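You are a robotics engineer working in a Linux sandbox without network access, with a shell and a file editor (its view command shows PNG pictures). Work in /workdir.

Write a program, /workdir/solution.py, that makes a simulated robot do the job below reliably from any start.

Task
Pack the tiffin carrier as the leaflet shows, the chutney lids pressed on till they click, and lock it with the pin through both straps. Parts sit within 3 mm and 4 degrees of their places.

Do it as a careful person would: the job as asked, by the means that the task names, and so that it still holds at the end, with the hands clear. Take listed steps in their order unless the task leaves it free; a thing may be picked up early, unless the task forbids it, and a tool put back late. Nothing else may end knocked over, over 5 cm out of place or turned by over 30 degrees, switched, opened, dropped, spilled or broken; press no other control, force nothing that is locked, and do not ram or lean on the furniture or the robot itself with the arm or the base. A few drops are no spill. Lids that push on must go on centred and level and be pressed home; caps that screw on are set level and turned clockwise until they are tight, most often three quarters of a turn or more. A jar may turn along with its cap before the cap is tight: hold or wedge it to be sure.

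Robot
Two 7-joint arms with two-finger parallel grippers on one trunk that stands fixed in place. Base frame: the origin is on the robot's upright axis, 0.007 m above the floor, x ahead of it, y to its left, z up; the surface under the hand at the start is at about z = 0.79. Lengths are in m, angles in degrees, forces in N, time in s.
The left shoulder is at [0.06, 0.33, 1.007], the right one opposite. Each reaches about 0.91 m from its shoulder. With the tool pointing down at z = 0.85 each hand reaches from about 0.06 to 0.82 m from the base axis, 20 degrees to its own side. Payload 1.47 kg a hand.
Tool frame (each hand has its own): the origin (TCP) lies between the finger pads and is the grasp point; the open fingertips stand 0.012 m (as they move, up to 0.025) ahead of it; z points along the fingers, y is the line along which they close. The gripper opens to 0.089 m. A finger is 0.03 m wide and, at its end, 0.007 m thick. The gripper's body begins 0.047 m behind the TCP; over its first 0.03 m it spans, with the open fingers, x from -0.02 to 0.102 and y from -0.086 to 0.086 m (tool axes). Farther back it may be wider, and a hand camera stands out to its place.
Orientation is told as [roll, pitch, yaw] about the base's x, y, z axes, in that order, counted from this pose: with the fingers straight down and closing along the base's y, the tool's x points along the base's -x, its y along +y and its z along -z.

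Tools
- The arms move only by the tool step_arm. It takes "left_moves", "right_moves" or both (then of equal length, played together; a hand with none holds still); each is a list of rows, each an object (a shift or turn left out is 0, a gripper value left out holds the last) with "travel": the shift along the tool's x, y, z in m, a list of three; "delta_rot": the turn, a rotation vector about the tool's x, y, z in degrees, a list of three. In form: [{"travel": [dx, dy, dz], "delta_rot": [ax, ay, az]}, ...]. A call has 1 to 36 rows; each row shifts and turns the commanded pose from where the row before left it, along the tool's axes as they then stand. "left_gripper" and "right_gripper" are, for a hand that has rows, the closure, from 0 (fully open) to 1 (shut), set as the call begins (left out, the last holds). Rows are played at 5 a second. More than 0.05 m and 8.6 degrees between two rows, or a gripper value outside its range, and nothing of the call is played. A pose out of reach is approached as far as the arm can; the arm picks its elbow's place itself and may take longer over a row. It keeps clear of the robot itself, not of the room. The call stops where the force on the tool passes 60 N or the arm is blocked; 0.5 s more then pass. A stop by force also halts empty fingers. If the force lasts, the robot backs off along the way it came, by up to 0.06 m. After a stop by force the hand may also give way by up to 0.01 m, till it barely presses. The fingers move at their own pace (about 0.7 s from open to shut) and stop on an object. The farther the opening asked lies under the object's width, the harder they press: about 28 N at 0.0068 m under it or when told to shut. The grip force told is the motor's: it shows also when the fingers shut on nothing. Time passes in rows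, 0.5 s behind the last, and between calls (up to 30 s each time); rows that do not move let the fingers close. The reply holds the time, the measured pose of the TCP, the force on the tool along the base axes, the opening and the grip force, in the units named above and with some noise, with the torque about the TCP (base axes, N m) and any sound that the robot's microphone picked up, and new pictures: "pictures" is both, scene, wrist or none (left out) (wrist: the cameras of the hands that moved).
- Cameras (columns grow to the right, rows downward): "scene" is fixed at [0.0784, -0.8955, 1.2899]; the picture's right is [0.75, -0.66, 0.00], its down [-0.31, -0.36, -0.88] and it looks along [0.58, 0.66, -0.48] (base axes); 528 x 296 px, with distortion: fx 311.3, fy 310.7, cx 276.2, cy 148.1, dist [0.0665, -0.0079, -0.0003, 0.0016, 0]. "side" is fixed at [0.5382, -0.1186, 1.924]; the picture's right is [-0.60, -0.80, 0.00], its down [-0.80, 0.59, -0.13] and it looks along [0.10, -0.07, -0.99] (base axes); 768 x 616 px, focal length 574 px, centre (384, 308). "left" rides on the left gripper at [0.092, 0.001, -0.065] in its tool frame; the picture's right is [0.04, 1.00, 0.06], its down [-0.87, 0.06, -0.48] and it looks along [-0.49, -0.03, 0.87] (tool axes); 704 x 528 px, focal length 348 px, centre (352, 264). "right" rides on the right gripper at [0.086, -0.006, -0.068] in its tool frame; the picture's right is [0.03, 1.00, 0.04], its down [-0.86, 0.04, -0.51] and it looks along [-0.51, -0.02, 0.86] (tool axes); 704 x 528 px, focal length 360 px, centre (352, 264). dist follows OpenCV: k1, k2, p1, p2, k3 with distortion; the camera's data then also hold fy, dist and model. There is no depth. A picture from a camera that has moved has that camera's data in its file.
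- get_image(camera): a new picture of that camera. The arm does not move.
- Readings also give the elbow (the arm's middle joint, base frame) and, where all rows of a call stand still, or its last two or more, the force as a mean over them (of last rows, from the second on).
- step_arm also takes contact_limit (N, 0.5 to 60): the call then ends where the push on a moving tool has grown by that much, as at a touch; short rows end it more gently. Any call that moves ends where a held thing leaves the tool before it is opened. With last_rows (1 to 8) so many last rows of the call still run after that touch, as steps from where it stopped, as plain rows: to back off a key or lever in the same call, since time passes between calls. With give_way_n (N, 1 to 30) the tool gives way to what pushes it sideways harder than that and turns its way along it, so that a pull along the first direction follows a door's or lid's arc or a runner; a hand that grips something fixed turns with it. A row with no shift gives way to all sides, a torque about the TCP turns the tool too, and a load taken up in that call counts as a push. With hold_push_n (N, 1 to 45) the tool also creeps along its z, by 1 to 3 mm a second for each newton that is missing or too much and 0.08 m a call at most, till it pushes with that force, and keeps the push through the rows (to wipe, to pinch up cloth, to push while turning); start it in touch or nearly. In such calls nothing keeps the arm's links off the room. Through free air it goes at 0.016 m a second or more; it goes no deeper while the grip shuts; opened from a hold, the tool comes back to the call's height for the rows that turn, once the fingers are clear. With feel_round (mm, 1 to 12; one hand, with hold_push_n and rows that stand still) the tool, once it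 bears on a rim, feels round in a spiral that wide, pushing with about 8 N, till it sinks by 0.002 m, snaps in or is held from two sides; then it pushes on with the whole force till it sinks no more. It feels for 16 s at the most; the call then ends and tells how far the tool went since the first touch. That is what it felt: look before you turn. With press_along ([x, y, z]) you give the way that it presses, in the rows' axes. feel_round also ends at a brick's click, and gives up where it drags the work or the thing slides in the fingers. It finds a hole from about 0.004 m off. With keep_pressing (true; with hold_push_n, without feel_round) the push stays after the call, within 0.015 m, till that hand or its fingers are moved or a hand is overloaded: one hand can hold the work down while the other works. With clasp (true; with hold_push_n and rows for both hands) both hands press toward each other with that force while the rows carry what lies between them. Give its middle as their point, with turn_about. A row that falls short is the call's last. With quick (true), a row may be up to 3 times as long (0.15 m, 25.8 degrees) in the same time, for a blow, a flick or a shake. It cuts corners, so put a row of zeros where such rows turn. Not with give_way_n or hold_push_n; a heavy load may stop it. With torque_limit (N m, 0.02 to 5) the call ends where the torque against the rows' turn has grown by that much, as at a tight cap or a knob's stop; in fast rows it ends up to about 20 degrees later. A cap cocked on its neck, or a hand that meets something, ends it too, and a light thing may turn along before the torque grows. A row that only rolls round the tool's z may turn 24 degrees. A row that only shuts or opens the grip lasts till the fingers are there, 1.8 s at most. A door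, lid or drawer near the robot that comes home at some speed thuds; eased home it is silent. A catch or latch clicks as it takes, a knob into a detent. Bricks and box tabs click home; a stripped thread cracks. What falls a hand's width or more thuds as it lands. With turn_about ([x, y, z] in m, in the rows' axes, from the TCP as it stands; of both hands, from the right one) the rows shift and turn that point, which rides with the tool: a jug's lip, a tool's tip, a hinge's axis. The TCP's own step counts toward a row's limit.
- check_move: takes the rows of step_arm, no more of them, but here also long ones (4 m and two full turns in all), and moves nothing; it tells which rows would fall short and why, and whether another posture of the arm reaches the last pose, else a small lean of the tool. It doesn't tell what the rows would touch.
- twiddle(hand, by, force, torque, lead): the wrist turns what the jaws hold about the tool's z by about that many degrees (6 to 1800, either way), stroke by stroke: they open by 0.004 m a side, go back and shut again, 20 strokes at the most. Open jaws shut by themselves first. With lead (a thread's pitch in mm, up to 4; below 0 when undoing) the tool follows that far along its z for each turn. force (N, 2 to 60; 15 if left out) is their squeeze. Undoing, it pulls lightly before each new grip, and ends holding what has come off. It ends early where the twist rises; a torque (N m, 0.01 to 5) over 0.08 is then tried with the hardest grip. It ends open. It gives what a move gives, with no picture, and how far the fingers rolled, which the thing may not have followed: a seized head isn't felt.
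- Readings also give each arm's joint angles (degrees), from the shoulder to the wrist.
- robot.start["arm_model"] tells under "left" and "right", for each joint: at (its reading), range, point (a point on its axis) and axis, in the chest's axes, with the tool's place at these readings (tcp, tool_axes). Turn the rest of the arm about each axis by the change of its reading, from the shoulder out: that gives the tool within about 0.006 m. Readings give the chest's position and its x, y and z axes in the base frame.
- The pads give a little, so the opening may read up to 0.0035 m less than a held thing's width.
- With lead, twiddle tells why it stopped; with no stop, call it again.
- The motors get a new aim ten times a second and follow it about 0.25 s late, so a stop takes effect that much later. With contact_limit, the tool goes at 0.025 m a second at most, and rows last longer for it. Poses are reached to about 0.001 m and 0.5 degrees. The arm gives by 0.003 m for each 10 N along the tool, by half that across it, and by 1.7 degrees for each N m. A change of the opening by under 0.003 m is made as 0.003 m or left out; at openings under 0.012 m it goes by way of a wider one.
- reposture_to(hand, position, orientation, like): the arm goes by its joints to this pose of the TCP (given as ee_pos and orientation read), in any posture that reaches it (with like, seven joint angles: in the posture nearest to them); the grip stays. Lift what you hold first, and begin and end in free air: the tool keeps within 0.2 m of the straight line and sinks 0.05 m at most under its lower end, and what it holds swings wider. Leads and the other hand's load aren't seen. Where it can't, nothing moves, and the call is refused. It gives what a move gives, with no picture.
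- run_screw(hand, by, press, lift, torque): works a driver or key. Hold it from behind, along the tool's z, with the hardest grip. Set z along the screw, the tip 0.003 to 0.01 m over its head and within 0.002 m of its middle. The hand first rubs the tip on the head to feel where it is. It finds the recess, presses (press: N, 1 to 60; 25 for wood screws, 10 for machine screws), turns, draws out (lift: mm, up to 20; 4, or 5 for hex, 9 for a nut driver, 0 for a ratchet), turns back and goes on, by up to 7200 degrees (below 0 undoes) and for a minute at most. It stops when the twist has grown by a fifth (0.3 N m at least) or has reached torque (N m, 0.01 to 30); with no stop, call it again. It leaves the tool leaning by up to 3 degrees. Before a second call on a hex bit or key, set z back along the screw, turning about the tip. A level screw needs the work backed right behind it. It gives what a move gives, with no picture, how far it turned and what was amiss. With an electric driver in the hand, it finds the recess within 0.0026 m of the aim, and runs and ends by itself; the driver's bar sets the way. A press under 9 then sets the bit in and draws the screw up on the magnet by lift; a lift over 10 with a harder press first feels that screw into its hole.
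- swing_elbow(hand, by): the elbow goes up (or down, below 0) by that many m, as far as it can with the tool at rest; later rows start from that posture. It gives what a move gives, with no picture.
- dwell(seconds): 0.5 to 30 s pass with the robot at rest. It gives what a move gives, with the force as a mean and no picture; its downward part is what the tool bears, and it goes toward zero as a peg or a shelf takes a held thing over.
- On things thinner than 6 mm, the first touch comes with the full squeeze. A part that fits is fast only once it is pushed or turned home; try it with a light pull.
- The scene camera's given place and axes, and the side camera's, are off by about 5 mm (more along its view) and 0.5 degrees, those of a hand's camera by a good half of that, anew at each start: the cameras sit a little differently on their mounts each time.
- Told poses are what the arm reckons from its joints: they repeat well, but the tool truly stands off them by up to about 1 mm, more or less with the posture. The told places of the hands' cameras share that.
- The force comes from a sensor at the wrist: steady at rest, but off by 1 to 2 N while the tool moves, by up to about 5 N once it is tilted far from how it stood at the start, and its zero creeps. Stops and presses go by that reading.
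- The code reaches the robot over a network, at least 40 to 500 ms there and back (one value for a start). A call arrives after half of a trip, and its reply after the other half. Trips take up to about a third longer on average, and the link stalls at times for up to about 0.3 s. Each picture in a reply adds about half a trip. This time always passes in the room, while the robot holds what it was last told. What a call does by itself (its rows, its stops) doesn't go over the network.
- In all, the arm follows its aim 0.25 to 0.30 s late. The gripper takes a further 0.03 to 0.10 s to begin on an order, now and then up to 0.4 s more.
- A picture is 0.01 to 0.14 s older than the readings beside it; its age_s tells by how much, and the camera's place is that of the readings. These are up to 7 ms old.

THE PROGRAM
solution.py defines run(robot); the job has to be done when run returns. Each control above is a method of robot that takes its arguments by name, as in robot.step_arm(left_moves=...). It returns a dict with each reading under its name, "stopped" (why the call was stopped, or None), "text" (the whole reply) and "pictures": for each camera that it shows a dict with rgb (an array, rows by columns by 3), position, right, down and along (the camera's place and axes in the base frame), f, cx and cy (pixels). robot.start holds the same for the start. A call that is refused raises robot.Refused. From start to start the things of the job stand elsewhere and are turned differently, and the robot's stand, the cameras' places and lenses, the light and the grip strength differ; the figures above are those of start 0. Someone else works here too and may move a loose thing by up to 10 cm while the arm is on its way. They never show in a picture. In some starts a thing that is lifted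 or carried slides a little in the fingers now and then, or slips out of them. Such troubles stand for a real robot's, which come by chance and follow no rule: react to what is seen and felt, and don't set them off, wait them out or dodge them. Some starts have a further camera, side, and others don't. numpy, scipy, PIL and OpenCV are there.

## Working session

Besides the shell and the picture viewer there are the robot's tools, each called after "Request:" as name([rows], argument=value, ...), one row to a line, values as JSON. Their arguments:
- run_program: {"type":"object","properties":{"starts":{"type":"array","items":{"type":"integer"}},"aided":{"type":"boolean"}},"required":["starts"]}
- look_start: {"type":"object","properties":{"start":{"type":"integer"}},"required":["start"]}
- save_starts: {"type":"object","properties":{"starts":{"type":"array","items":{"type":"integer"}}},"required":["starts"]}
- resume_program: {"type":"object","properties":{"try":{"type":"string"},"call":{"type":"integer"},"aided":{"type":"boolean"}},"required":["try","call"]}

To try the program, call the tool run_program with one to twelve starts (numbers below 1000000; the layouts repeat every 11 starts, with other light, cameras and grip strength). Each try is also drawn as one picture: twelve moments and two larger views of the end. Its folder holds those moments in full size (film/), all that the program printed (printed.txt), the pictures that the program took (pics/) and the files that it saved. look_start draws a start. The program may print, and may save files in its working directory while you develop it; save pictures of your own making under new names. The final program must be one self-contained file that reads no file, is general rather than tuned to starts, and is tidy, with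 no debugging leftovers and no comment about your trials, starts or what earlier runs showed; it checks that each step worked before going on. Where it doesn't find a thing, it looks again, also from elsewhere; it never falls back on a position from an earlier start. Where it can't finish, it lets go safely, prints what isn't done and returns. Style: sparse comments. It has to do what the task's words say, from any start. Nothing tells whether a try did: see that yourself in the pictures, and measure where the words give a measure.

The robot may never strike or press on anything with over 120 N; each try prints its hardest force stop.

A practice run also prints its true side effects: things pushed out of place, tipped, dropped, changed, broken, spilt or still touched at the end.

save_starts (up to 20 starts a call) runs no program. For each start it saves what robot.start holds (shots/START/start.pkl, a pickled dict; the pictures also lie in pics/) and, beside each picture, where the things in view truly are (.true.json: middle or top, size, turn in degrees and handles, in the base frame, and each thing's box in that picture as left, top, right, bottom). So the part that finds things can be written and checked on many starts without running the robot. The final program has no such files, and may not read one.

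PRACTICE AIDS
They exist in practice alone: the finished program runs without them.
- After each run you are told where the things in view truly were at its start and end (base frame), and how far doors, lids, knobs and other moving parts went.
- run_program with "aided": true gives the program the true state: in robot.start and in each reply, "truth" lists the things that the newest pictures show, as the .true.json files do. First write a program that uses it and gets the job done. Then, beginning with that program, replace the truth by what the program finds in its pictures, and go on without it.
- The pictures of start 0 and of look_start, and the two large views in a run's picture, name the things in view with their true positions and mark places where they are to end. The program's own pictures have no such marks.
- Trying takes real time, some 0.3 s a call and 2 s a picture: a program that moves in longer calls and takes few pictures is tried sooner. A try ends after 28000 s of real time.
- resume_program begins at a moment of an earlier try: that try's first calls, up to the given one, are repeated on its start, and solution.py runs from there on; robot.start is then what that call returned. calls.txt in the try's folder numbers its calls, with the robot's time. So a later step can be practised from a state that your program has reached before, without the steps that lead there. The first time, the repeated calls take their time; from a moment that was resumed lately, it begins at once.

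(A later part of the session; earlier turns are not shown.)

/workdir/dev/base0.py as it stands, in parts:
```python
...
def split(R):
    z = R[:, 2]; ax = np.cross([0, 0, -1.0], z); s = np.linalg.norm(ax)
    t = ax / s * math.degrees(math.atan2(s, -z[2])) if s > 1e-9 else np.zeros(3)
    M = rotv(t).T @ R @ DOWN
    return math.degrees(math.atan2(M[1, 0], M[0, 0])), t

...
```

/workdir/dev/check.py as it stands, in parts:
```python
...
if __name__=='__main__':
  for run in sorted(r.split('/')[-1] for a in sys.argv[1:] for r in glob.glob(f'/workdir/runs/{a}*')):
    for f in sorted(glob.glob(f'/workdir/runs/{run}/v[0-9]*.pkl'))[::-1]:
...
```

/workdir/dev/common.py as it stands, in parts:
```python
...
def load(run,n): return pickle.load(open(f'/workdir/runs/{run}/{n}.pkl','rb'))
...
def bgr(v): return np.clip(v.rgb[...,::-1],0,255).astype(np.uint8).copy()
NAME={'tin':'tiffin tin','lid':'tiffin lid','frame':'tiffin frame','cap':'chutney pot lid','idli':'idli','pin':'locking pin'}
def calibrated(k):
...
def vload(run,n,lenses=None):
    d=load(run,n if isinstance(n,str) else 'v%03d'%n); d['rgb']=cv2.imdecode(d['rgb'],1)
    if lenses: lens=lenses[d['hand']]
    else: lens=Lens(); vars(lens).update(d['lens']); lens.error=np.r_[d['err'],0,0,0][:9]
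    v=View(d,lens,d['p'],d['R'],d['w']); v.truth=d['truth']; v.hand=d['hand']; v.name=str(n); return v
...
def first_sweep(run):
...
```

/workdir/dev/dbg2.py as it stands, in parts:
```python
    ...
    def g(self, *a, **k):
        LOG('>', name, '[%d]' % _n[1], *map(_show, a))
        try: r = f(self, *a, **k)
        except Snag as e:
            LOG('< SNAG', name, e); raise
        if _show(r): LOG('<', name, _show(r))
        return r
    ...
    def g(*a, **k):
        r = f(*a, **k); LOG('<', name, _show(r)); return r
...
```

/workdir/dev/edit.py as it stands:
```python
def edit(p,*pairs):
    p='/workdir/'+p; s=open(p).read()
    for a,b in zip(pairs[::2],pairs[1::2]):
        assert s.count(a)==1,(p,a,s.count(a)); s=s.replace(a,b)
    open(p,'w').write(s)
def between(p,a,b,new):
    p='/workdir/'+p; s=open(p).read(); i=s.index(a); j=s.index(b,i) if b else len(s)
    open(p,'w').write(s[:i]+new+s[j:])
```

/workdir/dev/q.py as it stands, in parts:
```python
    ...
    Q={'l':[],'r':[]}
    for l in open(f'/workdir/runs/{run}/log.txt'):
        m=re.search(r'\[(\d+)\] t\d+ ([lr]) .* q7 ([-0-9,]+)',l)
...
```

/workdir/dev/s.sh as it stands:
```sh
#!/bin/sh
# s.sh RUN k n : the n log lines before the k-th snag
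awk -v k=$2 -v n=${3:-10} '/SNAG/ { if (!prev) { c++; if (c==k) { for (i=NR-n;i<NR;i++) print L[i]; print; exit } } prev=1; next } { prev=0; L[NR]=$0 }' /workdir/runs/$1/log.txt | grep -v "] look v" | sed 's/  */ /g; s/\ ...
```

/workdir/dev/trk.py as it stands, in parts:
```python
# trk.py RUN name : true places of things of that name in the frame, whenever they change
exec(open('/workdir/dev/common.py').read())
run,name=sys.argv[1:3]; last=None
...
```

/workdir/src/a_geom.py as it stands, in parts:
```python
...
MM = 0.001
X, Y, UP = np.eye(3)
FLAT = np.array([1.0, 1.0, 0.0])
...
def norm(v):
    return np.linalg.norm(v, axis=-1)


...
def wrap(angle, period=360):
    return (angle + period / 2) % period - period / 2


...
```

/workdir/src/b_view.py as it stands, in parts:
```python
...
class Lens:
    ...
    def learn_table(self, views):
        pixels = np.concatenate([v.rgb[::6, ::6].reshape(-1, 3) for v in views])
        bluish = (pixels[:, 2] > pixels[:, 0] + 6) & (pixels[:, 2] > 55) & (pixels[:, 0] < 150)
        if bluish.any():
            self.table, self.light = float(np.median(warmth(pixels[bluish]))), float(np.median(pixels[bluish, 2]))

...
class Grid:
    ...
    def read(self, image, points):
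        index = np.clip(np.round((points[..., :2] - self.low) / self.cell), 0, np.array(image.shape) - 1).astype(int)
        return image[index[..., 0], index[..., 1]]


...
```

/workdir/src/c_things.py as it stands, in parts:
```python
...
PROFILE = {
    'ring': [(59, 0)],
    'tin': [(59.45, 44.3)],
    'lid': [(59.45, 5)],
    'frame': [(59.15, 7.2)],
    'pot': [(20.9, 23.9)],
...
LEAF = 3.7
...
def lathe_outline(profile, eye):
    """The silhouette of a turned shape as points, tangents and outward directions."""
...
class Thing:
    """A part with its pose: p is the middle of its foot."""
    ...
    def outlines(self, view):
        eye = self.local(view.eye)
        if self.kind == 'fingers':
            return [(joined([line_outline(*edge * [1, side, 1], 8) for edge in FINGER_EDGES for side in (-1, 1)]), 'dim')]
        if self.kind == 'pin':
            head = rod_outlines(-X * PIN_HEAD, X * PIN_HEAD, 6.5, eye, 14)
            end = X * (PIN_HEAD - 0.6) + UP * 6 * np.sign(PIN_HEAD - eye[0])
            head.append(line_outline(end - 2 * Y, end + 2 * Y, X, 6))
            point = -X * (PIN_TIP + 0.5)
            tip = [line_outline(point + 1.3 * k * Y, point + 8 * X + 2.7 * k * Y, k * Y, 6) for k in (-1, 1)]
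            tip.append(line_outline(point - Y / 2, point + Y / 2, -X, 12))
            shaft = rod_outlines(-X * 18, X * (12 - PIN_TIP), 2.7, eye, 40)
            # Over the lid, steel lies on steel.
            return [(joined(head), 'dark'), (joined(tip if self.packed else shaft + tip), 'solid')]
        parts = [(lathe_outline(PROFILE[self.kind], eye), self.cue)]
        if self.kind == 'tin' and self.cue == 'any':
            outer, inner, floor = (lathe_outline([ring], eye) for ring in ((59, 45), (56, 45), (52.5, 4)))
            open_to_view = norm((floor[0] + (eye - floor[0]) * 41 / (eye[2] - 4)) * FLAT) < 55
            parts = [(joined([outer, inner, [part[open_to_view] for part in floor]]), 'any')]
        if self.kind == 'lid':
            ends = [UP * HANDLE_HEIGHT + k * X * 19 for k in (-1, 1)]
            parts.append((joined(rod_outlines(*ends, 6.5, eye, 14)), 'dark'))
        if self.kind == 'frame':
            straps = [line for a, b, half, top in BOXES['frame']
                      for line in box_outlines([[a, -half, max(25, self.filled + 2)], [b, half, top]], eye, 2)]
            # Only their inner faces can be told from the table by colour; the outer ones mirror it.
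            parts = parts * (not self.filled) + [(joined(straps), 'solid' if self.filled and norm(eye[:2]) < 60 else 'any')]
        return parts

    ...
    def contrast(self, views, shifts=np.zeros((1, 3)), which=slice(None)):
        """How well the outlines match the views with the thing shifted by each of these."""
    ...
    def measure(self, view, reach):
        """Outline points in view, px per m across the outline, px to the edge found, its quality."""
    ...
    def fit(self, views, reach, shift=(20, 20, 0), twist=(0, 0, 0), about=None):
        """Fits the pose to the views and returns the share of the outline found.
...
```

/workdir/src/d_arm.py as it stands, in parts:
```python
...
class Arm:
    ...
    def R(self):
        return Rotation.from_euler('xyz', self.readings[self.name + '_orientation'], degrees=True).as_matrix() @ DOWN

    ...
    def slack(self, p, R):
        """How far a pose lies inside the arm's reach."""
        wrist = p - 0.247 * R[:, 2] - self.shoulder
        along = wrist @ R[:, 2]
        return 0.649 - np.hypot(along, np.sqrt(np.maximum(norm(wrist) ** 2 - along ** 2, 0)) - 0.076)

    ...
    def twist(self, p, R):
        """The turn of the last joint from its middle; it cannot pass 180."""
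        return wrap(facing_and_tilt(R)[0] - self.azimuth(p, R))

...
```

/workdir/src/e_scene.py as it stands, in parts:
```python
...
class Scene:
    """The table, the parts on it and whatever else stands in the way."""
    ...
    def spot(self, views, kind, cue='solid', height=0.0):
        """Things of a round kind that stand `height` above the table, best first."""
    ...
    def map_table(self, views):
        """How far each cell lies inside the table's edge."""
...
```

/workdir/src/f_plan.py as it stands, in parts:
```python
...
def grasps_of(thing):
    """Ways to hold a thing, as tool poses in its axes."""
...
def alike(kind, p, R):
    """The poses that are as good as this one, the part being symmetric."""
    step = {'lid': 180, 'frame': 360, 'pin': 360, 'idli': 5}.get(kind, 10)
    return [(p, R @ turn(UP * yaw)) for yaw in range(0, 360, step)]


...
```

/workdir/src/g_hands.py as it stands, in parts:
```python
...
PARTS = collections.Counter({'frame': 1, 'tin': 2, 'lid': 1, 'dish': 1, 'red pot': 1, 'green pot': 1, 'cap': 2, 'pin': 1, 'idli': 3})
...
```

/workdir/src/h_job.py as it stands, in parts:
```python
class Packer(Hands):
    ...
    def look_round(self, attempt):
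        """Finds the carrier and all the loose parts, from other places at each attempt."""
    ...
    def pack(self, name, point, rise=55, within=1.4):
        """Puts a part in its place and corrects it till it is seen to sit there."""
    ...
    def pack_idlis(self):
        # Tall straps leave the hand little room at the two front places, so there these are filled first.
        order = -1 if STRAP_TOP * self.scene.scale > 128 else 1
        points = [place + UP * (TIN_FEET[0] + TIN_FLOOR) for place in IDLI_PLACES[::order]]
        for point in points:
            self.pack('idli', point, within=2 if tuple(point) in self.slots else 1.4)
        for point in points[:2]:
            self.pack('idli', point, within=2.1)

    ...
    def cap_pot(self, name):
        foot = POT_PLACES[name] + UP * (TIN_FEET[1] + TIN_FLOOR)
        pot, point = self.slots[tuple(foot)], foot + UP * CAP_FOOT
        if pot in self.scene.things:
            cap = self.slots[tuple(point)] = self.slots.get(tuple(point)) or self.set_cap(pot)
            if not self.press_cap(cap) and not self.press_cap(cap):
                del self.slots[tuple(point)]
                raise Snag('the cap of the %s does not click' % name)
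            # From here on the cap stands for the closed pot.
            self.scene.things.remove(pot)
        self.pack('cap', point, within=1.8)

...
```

```bash
cd /workdir && cat > /tmp/e.py <<'EOF'
exec(open('/workdir/dev/edit.py').read())
edit('src/c_things.py',
"        parts = [(lathe_outline(PROFILE[self.kind], eye), self.cue)]\n",
"""        glare = 0.3 * (self.cue == 'any' and self.kind in ('cap', 'idli'))
        parts = [(lathe_outline(np.subtract(PROFILE[self.kind], (glare, 0)), eye), self.cue)]
""")
edit('src/h_job.py',"self.pack('cap', point, within=1.8)","self.pack('cap', point, within=1.5)","self.pack('idli', point, within=2.1)","self.pack('idli', point, within=1.9)",
"within=2 if tuple(point) in self.slots else 1.4","within=1.9 if tuple(point) in self.slots else 1.4")
EOF
python /tmp/e.py; cat > dev/moved.py <<'EOF'
exec(open('/workdir/dev/common.py').read())
import re
for d in sorted(r for a in sys.argv[1:] for r in glob.glob(f'/workdir/runs/{a}*')):
    L=open(d+'/log.txt').read(); last=None
    for m in re.finditer(r'< SNAG \w+ the (\w+) (is not where|slipped)',L):
        n=int(re.findall(r'look v(\d+)',L[:m.start()])[-1])
        if n==last: continue
        last=n; name={'pot':'chutney pot','carrier':'tiffin frame'}.get(m.group(1)) or NAME[m.group(1)]
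        def at(ns):
            best=[]
            for k in ns:
                try: T=[u for u in load(d.split('/')[-1],'v%03d'%k)['truth'] if u['name'].endswith(name)]
                except FileNotFoundError: continue
                if len(T)>len(best): best=T
            return best
        A,B=at(range(n-(m.group(2)!='slipped'),n-4,-1)),at(range(n+1,n+9))
        far=lambda u,O: min([norm(np.subtract(u['centre'],o['centre'])) for o in O],default=1)
        if not A or not B: continue
        a,b=max(A,key=lambda u:far(u,B)),max(B,key=lambda u:far(u,A))
        print(d.split('/')[-1],n,m.group(1),m.group(2)[:6],a['centre'],'->',(np.subtract(b['centre'],a['centre'])*1e3).round(),'yaw',wrap(b['yaw']-a['yaw']),'tilt',b['tilt'])
EOF
python dev/moved.py 016 017 018 | sed 's/  */ /g; s/_start/_/' | head -50
```

```text
016_1 75 cap is not [0.494, -0.481, 0.713] -> [-57. -80. 0.] yaw -1.0 tilt 0
016_1 110 carrier is not [0.611, -0.006, 0.768] -> [ 3. -32. -5.] yaw 3.0 tilt 0
016_10 46 tin is not [0.53, -0.57, 0.716] -> [-20. -83. 0.] yaw 0.0 tilt 0
016_3 147 carrier is not [0.589, 0.023, 0.852] -> [ 151. -441. -5.] yaw -35.0 tilt 0
016_5 69 cap is not [0.552, -0.423, 0.711] -> [27. 43. 0.] yaw 2.0 tilt 0
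016_5 90 lid slippe [0.82, 0.052, 0.729] -> [ 7. -3. 0.] yaw 1.0 tilt 0
016_6 81 lid slippe [0.758, 0.026, 0.721] -> [ 2. 0. 18.] yaw 1.0 tilt 0
016_9 172 carrier is not [0.581, -0.005, 0.775] -> [ 0. 1. -1.] yaw 0.0 tilt 0
017_22 57 idli slippe [0.528, -0.398, 0.886] -> [ 0. 3. -73.] yaw 13.0 tilt 0
017_24 39 idli slippe [0.522, 0.495, 0.71] -> [ 21. -40. 0.] yaw -22.0 tilt 0
017_24 103 pin slippe [0.811, -0.101, 0.702] -> [10. -1. 0.] yaw 2.0 tilt 1
017_26 58 pot slippe [0.61, -0.404, 0.722] -> [ 4. 143. 0.] yaw -47.0 tilt 180
017_28 61 pot is not [0.592, -0.477, 0.71] -> [ 21. -71. 0.] yaw 1.0 tilt 0
017_29 17 lid is not [0.559, 0.03, 0.781] -> [ 3. 78. 0.] yaw 0.0 tilt 0
017_30 85 pin slippe [0.775, -0.273, 0.802] -> [-91. 51. 0.] yaw 12.0 tilt 1
017_31 17 tin is not [0.573, -0.046, 0.738] -> [73. 57. 0.] yaw -2.0 tilt 0
017_32 17 tin slippe [0.578, -0.077, 0.716] -> [ 0. 1. 17.] yaw -1.0 tilt 0
017_32 67 pot slippe [0.616, -0.472, 0.704] -> [226. 262. 0.] yaw -153.0 tilt 0
018_26 39 idli is not [0.773, 0.207, 0.723] -> [-52. 28. 0.] yaw 1.0 tilt 0
018_26 53 idli slippe [0.667, 0.011, 0.861] -> [ -90. -36. -133.] yaw 0.0 tilt 0
018_26 65 idli is not [0.577, -0.025, 0.728] -> [0. 0. 0.] yaw 0.0 tilt 0
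018_26 96 pot slippe [0.627, -0.473, 0.722] -> [-69. 140. 0.] yaw 58.0 tilt 0
018_26 146 pin slippe [0.725, -0.43, 0.714] -> [18. 9. 0.] yaw 5.0 tilt 135
018_33 83 carrier is not [0.601, -0.009, 0.861] -> [0. 0. 0.] yaw 0.0 tilt 0
018_34 57 pot slippe [0.56, -0.548, 0.72] -> [ 9. 103. 0.] yaw -10.0 tilt 0
018_34 73 cap slippe [0.526, -0.411, 0.713] -> [-8. 3. 0.] yaw 13.0 tilt 0
018_35 48 tin is not [0.6, -0.002, 0.724] -> [0. 0. 0.] yaw 0.0 tilt 0
018_38 68 cap slippe [0.609, -0.311, 0.711] -> [ -1. 151. 0.] yaw 1.0 tilt 0
018_38 101 pin slippe [0.789, -0.339, 0.711] -> [ 5. -1. 0.] yaw 1.0 tilt 45
018_41 62 cap slippe [0.541, -0.259, 0.803] -> [-8. 92. 0.] yaw -55.0 tilt 0
018_41 73 cap is not [0.533, -0.167, 0.803] -> [-5. 74. 0.] yaw 1.0 tilt 0
018_42 68 cap slippe [0.593, -0.394, 0.72] -> [-23. 198. 0.] yaw 26.0 tilt 0
018_42 98 lid slippe [0.774, -0.037, 0.739] -> [10. 1. 0.] yaw -4.0 tilt 0
```

```bash
cd /workdir && ls dev/scene*.pkl | tr '\n' ' '; cat > /tmp/t9.py <<'EOF'
exec(open('/workdir/dev/common.py').read())
def scene_of(k):
    d=pickle.load(open(f'/workdir/dev/scene{k}.pkl','rb')); sc=Scene(); th=d.pop('things'); d.pop('grid'); vars(sc).update(d)
    for t in th:
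        T=Thing(t['kind'],t['p'],t['scale'],cue=t['cue']); T.R=t['R']; sc.things.append(T)
    return sc
arms=[Arm(None,{'chest position':[0,0,1.007],n+'_ee_pos':np.zeros(3),n+'_orientation':[0,0,0]},n) for n in ('left','right')]
if __name__=='__main__':
  for k in range(11,22):
    sc=scene_of(k); out=[]
    for t in sc.things:
        if t.kind=='dish': continue
        def best(p):
            return max(min(a.slack(p+R@g.p+UP*h,R@g.R) for h in (0,.045)) for a in arms for g in grasps_of(t) for _,R in alike(t.kind,p,t.R)[::3 if t.kind not in('lid',) else 1] if abs(a.twist(p+R@g.p,R@g.R))<158)-.008
        d=min(norm((t.p-a.shoulder)*FLAT) for a in arms)
        if d>.62:
            b=best(t.p)
            if b<.105: out.append('%s %.2f:%.0f'%(t.kind,d,b*1e3))
    print(k%11,'z%.2f'%sc.z,*out)
EOF
python /tmp/t9.py; python dev/f.py 018_start26 65 018_start35 48; dev/s.sh 018_start26 3 4; dev/s.sh 018_start35 1 7
```

```text
dev/scene0.pkl dev/scene1.pkl dev/scene10.pkl dev/scene2.pkl dev/scene3.pkl dev/scene4.pkl dev/scene5.pkl dev/scene6.pkl dev/scene7.pkl dev/scene8.pkl dev/scene9.pkl  [205] t574 r n20 [0.5012 -0.6602 0.8281] err [5.7 -3.2 9.4] 0.9 F [1.2 -0.5 13.9] M [-0.06 0.14 0.03] w 55.7/0.0 
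 fit idli solid 0.31 moved [-0.4 -1. 0.] [0. 0. 0.] d [-77.4 -643.5 -7.8] tilt 0.0/0 v065
 fit idli any 0.36 moved [0. -0.2 0.] [0. 0. 0.] d [-77.4 -643.7 -7.8] tilt 0.0/0 v065
< SNAG pick the idli is not where it was
===== the upper tin
> pack [172] tin [0. 0. 44.6] 79 1.6000
> fetch [172] (tin) 0.0801
> pick [172] tin (left tilt0 ([0.58 0.63 0.6963] )) 0.0120
 [173] t464 l n32 [0.6325 0.6104 0.8516] err [-1.6 0.1 -2.5] 0.2 F [-0.3 0.1 -0.3] M [0.03 -0.04 0.01] w 23.0/0.0 
 fit tin solid 0.03 moved [1.7 3.2 0.] [0. 0. 0.] d [-23.8 -13.3 -0.1] tilt 0.0/0 v048
< SNAG pick the tin is not where it wasTraceback (most recent call last):
  File "/tmp/t9.py", line 10, in <module>
    sc=scene_of(k); out=[]
  File "/tmp/t9.py", line 3, in scene_of
    d=pickle.load(open(f'/workdir/dev/scene{k}.pkl','rb')); sc=Scene(); th=d.pop('things'); d.pop('grid'); vars(sc).update(d)
                  ~~~~^^^^^^^^^^^^^^^^^^^^^^^^^^^^^^^^^^^
FileNotFoundError: [Errno 2] No such file or directory: '/workdir/dev/scene11.pkl'
```

View /workdir/v/a.png

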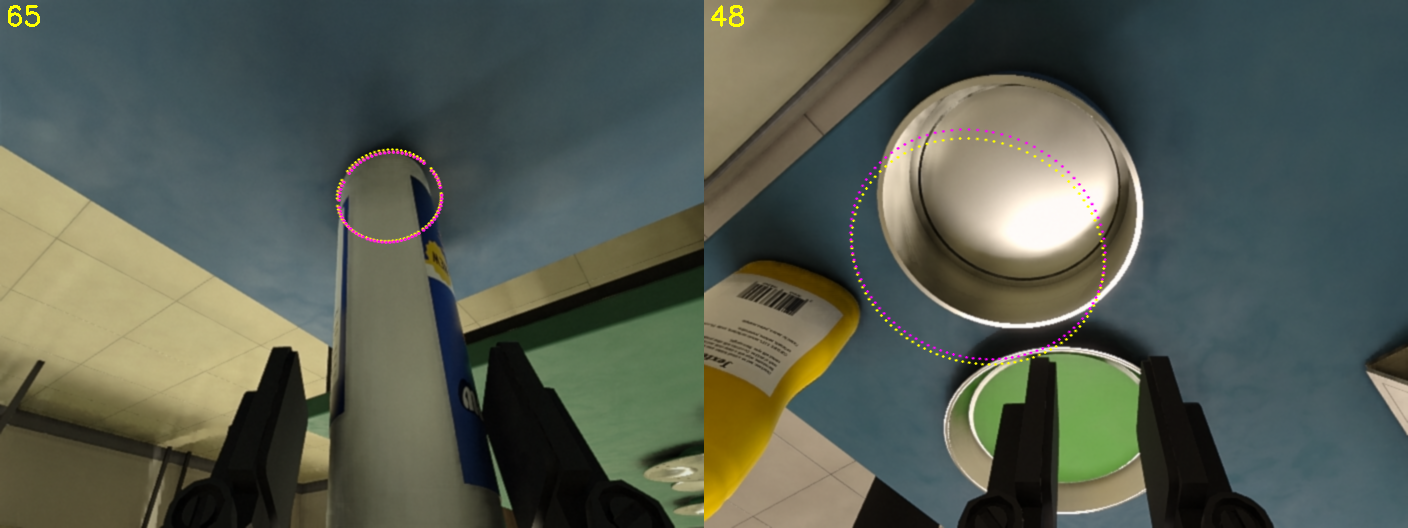

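```bash
cd /workdir && cat >> dev/common.py <<'EOF'
def sweeps(pat):
    import re
    for d in sorted(glob.glob('/workdir/runs/'+pat)):
        for m in re.finditer(r'> look_round.*?look v(\d+)',open(d+'/log.txt').read(),re.S): yield d.split('/')[-1],int(m.group(1))
def sweep_at(run,n):
    sc,S=first_sweep(run)
    if n:
        S=[vload(run,n+i) for i in range(8)]
        for h in ('left','right'):
            H=[v for v in S if v.hand==h]; H[0].lens.learn_table(H)
            for v in H: v.lens=H[0].lens
    T=list({(u['name'],tuple(u['centre'])):u for v in S for u in v.truth or []}.values())
    sc.middle=norm(sc.grid.xy-(.62,-.05))<.3
    return sc,S,T
TN=dict(NAME,dish='steel idli dish'); TN.update({'red pot':'tomato chutney pot','green pot':'mint chutney pot'})
EOF
cat > /tmp/t10.py <<'EOF'
exec(open('/workdir/dev/common.py').read())
part=int(sys.argv[1]); out=[]; cnt=collections.Counter()
for i,(run,n) in enumerate(sweeps('01[78]_*')):
    cnt[run]+=1
    if i%2!=part or cnt[run]>4: continue
    sc,S,T=sweep_at(run,n); sc.map_table(S)
    for name,args in [(nm,nm.split()[::-1]) for nm in PARTS if nm!='pin']+[('idli',('idli','on leaf',LEAF))]:
        for t in sc.spot(S,*args):
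            if sc.grid.read(sc.inland,t.p)<-.04: continue
            u=min(T,key=lambda u:norm((u['centre']-t.p)[:2])+.004*(u['name']!=TN[name])); d=norm((u['centre']-t.p)[:2])
            per=[t.contrast([v])[0] for v in S if len(t.measure(v,MM)[0])>35]
            out.append((name+' '+t.cue,u['name']==TN[name] and d<.008,u['name'] if d<.05 else '-',copy.copy(t).fit(S,1.2),t.contrast(S)[0],min(per,default=0),run,n))
pickle.dump(out,open(f'/tmp/o{part}.pkl','wb'))
EOF
(OMP_NUM_THREADS=1 python /tmp/t10.py 0 & OMP_NUM_THREADS=1 python /tmp/t10.py 1; wait); cat > /tmp/t11.py <<'EOF'
import pickle,collections
o=pickle.load(open('/tmp/o0.pkl','rb'))+pickle.load(open('/tmp/o1.pkl','rb'))
for k in sorted({r[0] for r in o}):
    T=sorted([r for r in o if r[0]==k and r[1]],key=lambda r:r[3]+r[4]); F={}
    for r in sorted([r for r in o if r[0]==k and not r[1]],key=lambda r:r[3]+r[4]): F[r[2]]=r
    print(k,len(T),'low:',*['%.2f/%.2f'%r[3:5] for r in T[:4]],'FALSE:',*['%s %.2f/%.2f'%r[2:5] for r in F.values()])
EOF
python /tmp/t11.py; sed -i 's/range(11,22)/range(11)/' /tmp/t9.py; python /tmp/t9.py
```

```text
cap solid 90 low: 0.73/0.39 0.81/0.36 0.70/0.56 0.88/0.46 FALSE:
dish solid 16 low: 0.94/0.75 0.95/0.79 1.00/0.77 1.00/0.78 FALSE: - 1.00/0.95 idli 1.00/0.97
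frame solid 26 low: 0.81/0.81 0.85/0.84 0.87/0.84 0.88/0.83 FALSE:
green pot green 37 low: 0.94/0.90 0.97/0.92 0.93/0.97 0.97/0.94 FALSE:
idli on leaf 83 low: 0.62/0.58 0.62/0.58 0.59/0.62 0.60/0.64 FALSE:
idli solid 0 low: FALSE: - 0.51/0.53 chutney pot lid 0.57/0.43 washing-up liquid 0.56/0.36 cream cleaner 0.51/0.52
lid solid 47 low: 0.95/0.70 0.94/0.79 0.98/0.77 0.98/0.77 FALSE:
red pot red 35 low: 0.90/0.94 1.00/0.88 1.00/0.92 0.98/0.95 FALSE:
tin solid 66 low: 0.55/0.56 0.54/0.58 0.60/0.55 0.60/0.57 FALSE:
0 z0.79 tin 0.86:39
1 z0.71
2 z0.70 pin 0.76:29
3 z0.78
4 z0.71 lid 0.77:102 pin 0.73:51
5 z0.71 lid 0.81:56 pin 0.69:91
6 z0.70 lid 0.76:105
7 z0.75 pin 0.70:83
8 z0.80 frame 0.79:100
9 z0.71 lid 0.77:97
10 z0.69 lid 0.76:100 pin 0.71:73
```

```bash
cd /workdir && wc -l src/*.py && cat src/e_scene.py
```

```text
   96 src/a_geom.py
  182 src/b_view.py
  258 src/c_things.py
  173 src/d_arm.py
  139 src/e_scene.py
  217 src/f_plan.py
  246 src/g_hands.py
  399 src/h_job.py
 1710 total


def carrier_rings(views):
    """The rims of the tins, lid and frame, known by having one size and lying on two levels."""
    rings = [Thing('ring', centre, radius / (59 * MM)) for centre, radius, _ in
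             rings_in(views, np.arange(42, 104, 2.0) * MM, 0.78)]
    rings = max(([b for b in rings if abs(b.scale / a.scale - 1) < 0.05 and abs(b.p[2] - a.p[2]) < 0.075]
                 for a in rings), key=len, default=[])
    if len(rings) < 2:
        raise Snag('the tins are not to be seen')
    calibrate(views, rings)
    return rings


class Scene:
    """The table, the parts on it and whatever else stands in the way."""

    def __init__(self):
        self.z, self.scale, self.middle, self.things = None, None, None, []
        self.grid = Grid(0.01)
        self.inland, self.room = np.zeros(self.grid.xy.shape[:2]), None

    def gauge(self, rings):
        """Takes the table's height and the parts' size from the rims."""
        def explained(rim):
            drops = [(rim.p[2] - r.p[2]) / (rim.scale * MM) for r in rings]
            high = [(r, PROFILE['tin'][0][1]) for r, d in zip(rings, drops) if abs(d) < 6]
            low = [(r, 6.1) for r, d in zip(rings, drops) if abs(d - 38.2) < 7]
            return [m for m in high + low if abs(m[0].scale / rim.scale - 1) < 0.025] if low else []

        rims = max(map(explained, rings), key=len)
        if not rims:
            raise Snag('the tins are not to be seen')
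        self.scale = np.mean([r.scale for r, _ in rims]) * 59 / 59.38
        self.z = np.mean([r.p[2] - h * self.scale * MM for r, h in rims])
        self.middle = np.min([norm(self.grid.xy - r.p[:2]) for r, _ in rims], 0) < 0.2

    def all(self, kind):
        return [t for t in self.things if t.kind == kind]

    def spot(self, views, kind, cue='solid', height=0.0):
        """Things of a round kind that stand `height` above the table, best first."""
        radius, top = max(PROFILE[kind])
        mm = self.scale * MM
        found = []
        for centre, _, _ in disc_peaks(views, cue, [radius * mm], self.z + (height + top) * mm, Grid(2 * MM), 0.3)[:8]:
            thing = Thing(kind, centre - UP * top * mm, self.scale, cue=cue)
            if kind in ('lid', 'frame') and thing.spin(views, np.arange(-180, 0, 2.0)) < 0.45:
                continue
            share = thing.fit(views, 4, twist=(0, 0, 10 * (kind in BOXES)))
            if share > 0.5:
                found.append((share + thing.contrast(views)[0], thing))
        return [thing for _, thing in sorted(found, key=lambda f: -f[0])]

    def spot_pin(self, views):
        grid, z = Grid(2 * MM), self.z + 6 * self.scale * MM
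        dark, seen = 0.0, 0.0
        for view in views:
            uv = view.project(grid.points(z))
            dark, seen = dark + sample(view.lens.dark(view.rgb) * view.clear, uv), seen + sample(view.clear, uv)
        dark /= np.maximum(seen, 1)
        blob = cv2.GaussianBlur(dark, (0, 0), 3 * self.scale) - cv2.GaussianBlur(dark, (0, 0), 9 * self.scale)
        blob *= self.grid.read(self.inland, grid.xy) > 0.01
        found = []
        for i, j in sorted(np.argwhere((blob > 0.15) & (blob == cv2.dilate(blob, np.ones((15, 15))))),
                           key=lambda at: -blob[tuple(at)])[:4]:
            pin = Thing('pin', np.r_[grid.xy[i, j], z], self.scale)
            near = sorted(views, key=lambda v: norm(v.eye - pin.p) - sample(v.clear, v.project(pin.p[None]))[0])[:3]
            pin.spin(near, np.arange(0, 360, 1.5))
            pin.seek(near, 5)
            pin.R = pin.R @ turn(-Y)
            pin.fit(near, 4, twist=(0, 0, 10))
            found.append((min(pin.contrast(near, which=slice(k, k + 1))[0] for k in (0, 1)), pin))
        return [pin for match, pin in sorted(found, key=lambda f: -f[0]) if match > 0.25]

    def map_table(self, views):
        """How far each cell lies inside the table's edge."""
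        bare, seen = 0.0, 0.0
        for view in views:
            uv = view.project(self.grid.points(self.z))
            lit = view.rgb[..., 2] > 0.4 * view.lens.light
            bare += sample((1 - view.lens.solid(view.rgb)) * lit * view.clear, uv)
            seen += sample(view.clear, uv)
        labels, _ = ndimage.label(ndimage.binary_opening(bare > 0.7 * np.maximum(seen, 1), iterations=2))
        cells = np.argwhere(np.isin(labels, labels[self.middle & (labels > 0)]))
        if not len(cells):
            raise Snag('the table is not to be seen')
        top = (self.inland > 0).astype(np.uint8)
        cv2.fillConvexPoly(top, cv2.convexHull(cells[:, ::-1].astype(np.int32)), 1)
        self.inland = (ndimage.distance_transform_edt(top) - ndimage.distance_transform_edt(1 - top)) * self.grid.cell

    def map_obstacles(self, views):
        """The distance, from any point, to things on the table that are not parts of the job."""
        cells = np.array([self.grid.points(self.z + h) for h in np.arange(0, 0.275, self.grid.cell)])
        odd, plain, places = [], [], [view.project(cells) for view in views]
        for view in views:
            pixels = np.moveaxis(np.mgrid[:view.rgb.shape[0], :view.rgb.shape[1]][::-1], 0, -1)
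            judged = view.clear * (self.grid.read(self.inland, view.lift(view.eye + view.ray(pixels), self.z)) > 0.021)
            mask = ((view.lens.solid(view.rgb) > 0.6) | (warmth(view.rgb) < 1.6 * view.lens.table - 0.3)) * judged
            for thing in self.things:
                view.paint(mask, thing.outline_points(), 0, 7)
            odd.append(cv2.dilate(cv2.medianBlur(mask, 3), np.ones((9, 9))))
            plain.append(judged * (1 - odd[-1]))
        strange, bare = (sum(map(sample, masks, places)) for masks in (odd, plain))
        possible = strange + 0.5 > 3.5 * bare
        standing = np.minimum.accumulate(possible) & (strange[0] > 0.9)
        # Polished walls mirror the table, so of some things only the top is seen.
        for mask, uv in zip(odd, places):
            for u, v in np.unique(uv[standing] // 4, axis=0).astype(int) * 4:
                cv2.circle(mask, (u, v), 14, 0, -1)
        taken = standing | (possible & (sum(map(sample, odd, places)) > 1.9))
        for k in range(1, len(taken)):
            taken[k] |= taken[k - 1] & (bare[k] < 0.5)
        taken = np.pad(np.maximum.accumulate(taken[::-1])[::-1], ((0, 12), (0, 0), (0, 0)))
        taken[0, -1, -1] = True
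        self.room = (ndimage.distance_transform_edt(~taken) - 1.0) * self.grid.cell

    def clearance(self, points, ignore=()):
        """From points to the nearest thing, the table left out."""
        index = np.concatenate([points[..., 2:] - self.z, points[..., :2] - self.grid.low], -1) / self.grid.cell
        gap = ndimage.map_coordinates(self.room, np.moveaxis(index, -1, 0), order=1, mode='nearest')
        for thing in self.things:
            if thing not in ignore:
                near = norm(points - thing.p) < norm(thing.hull).max() + 0.05
                gap[near] = np.minimum(gap[near], thing.distance(points[near]))
        return gap

    def take_stock(self, views, wanted, known):
        """Finds the loose parts anew, so many of each name; `known` things are kept as they are."""
        self.things = list(known)
        self.map_table(views)
        for name, count in wanted.items():
            found = self.spot_pin(views) if name == 'pin' else self.spot(views, *name.split()[::-1])
            rims = [(t.p, max(PROFILE[t.kind])[0] * t.scale * MM) for t in self.things if t.kind != 'pin']
            found = [t for t in found if all(norm((t.p - p) * FLAT) > r for p, r in rims)]
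            if name == 'idli':
                found = self.spot(views, name, 'on leaf', LEAF) + found
            self.things += [t for t in found if self.grid.read(self.inland, t.p) > -0.04][:count]
        self.map_obstacles(views)
```

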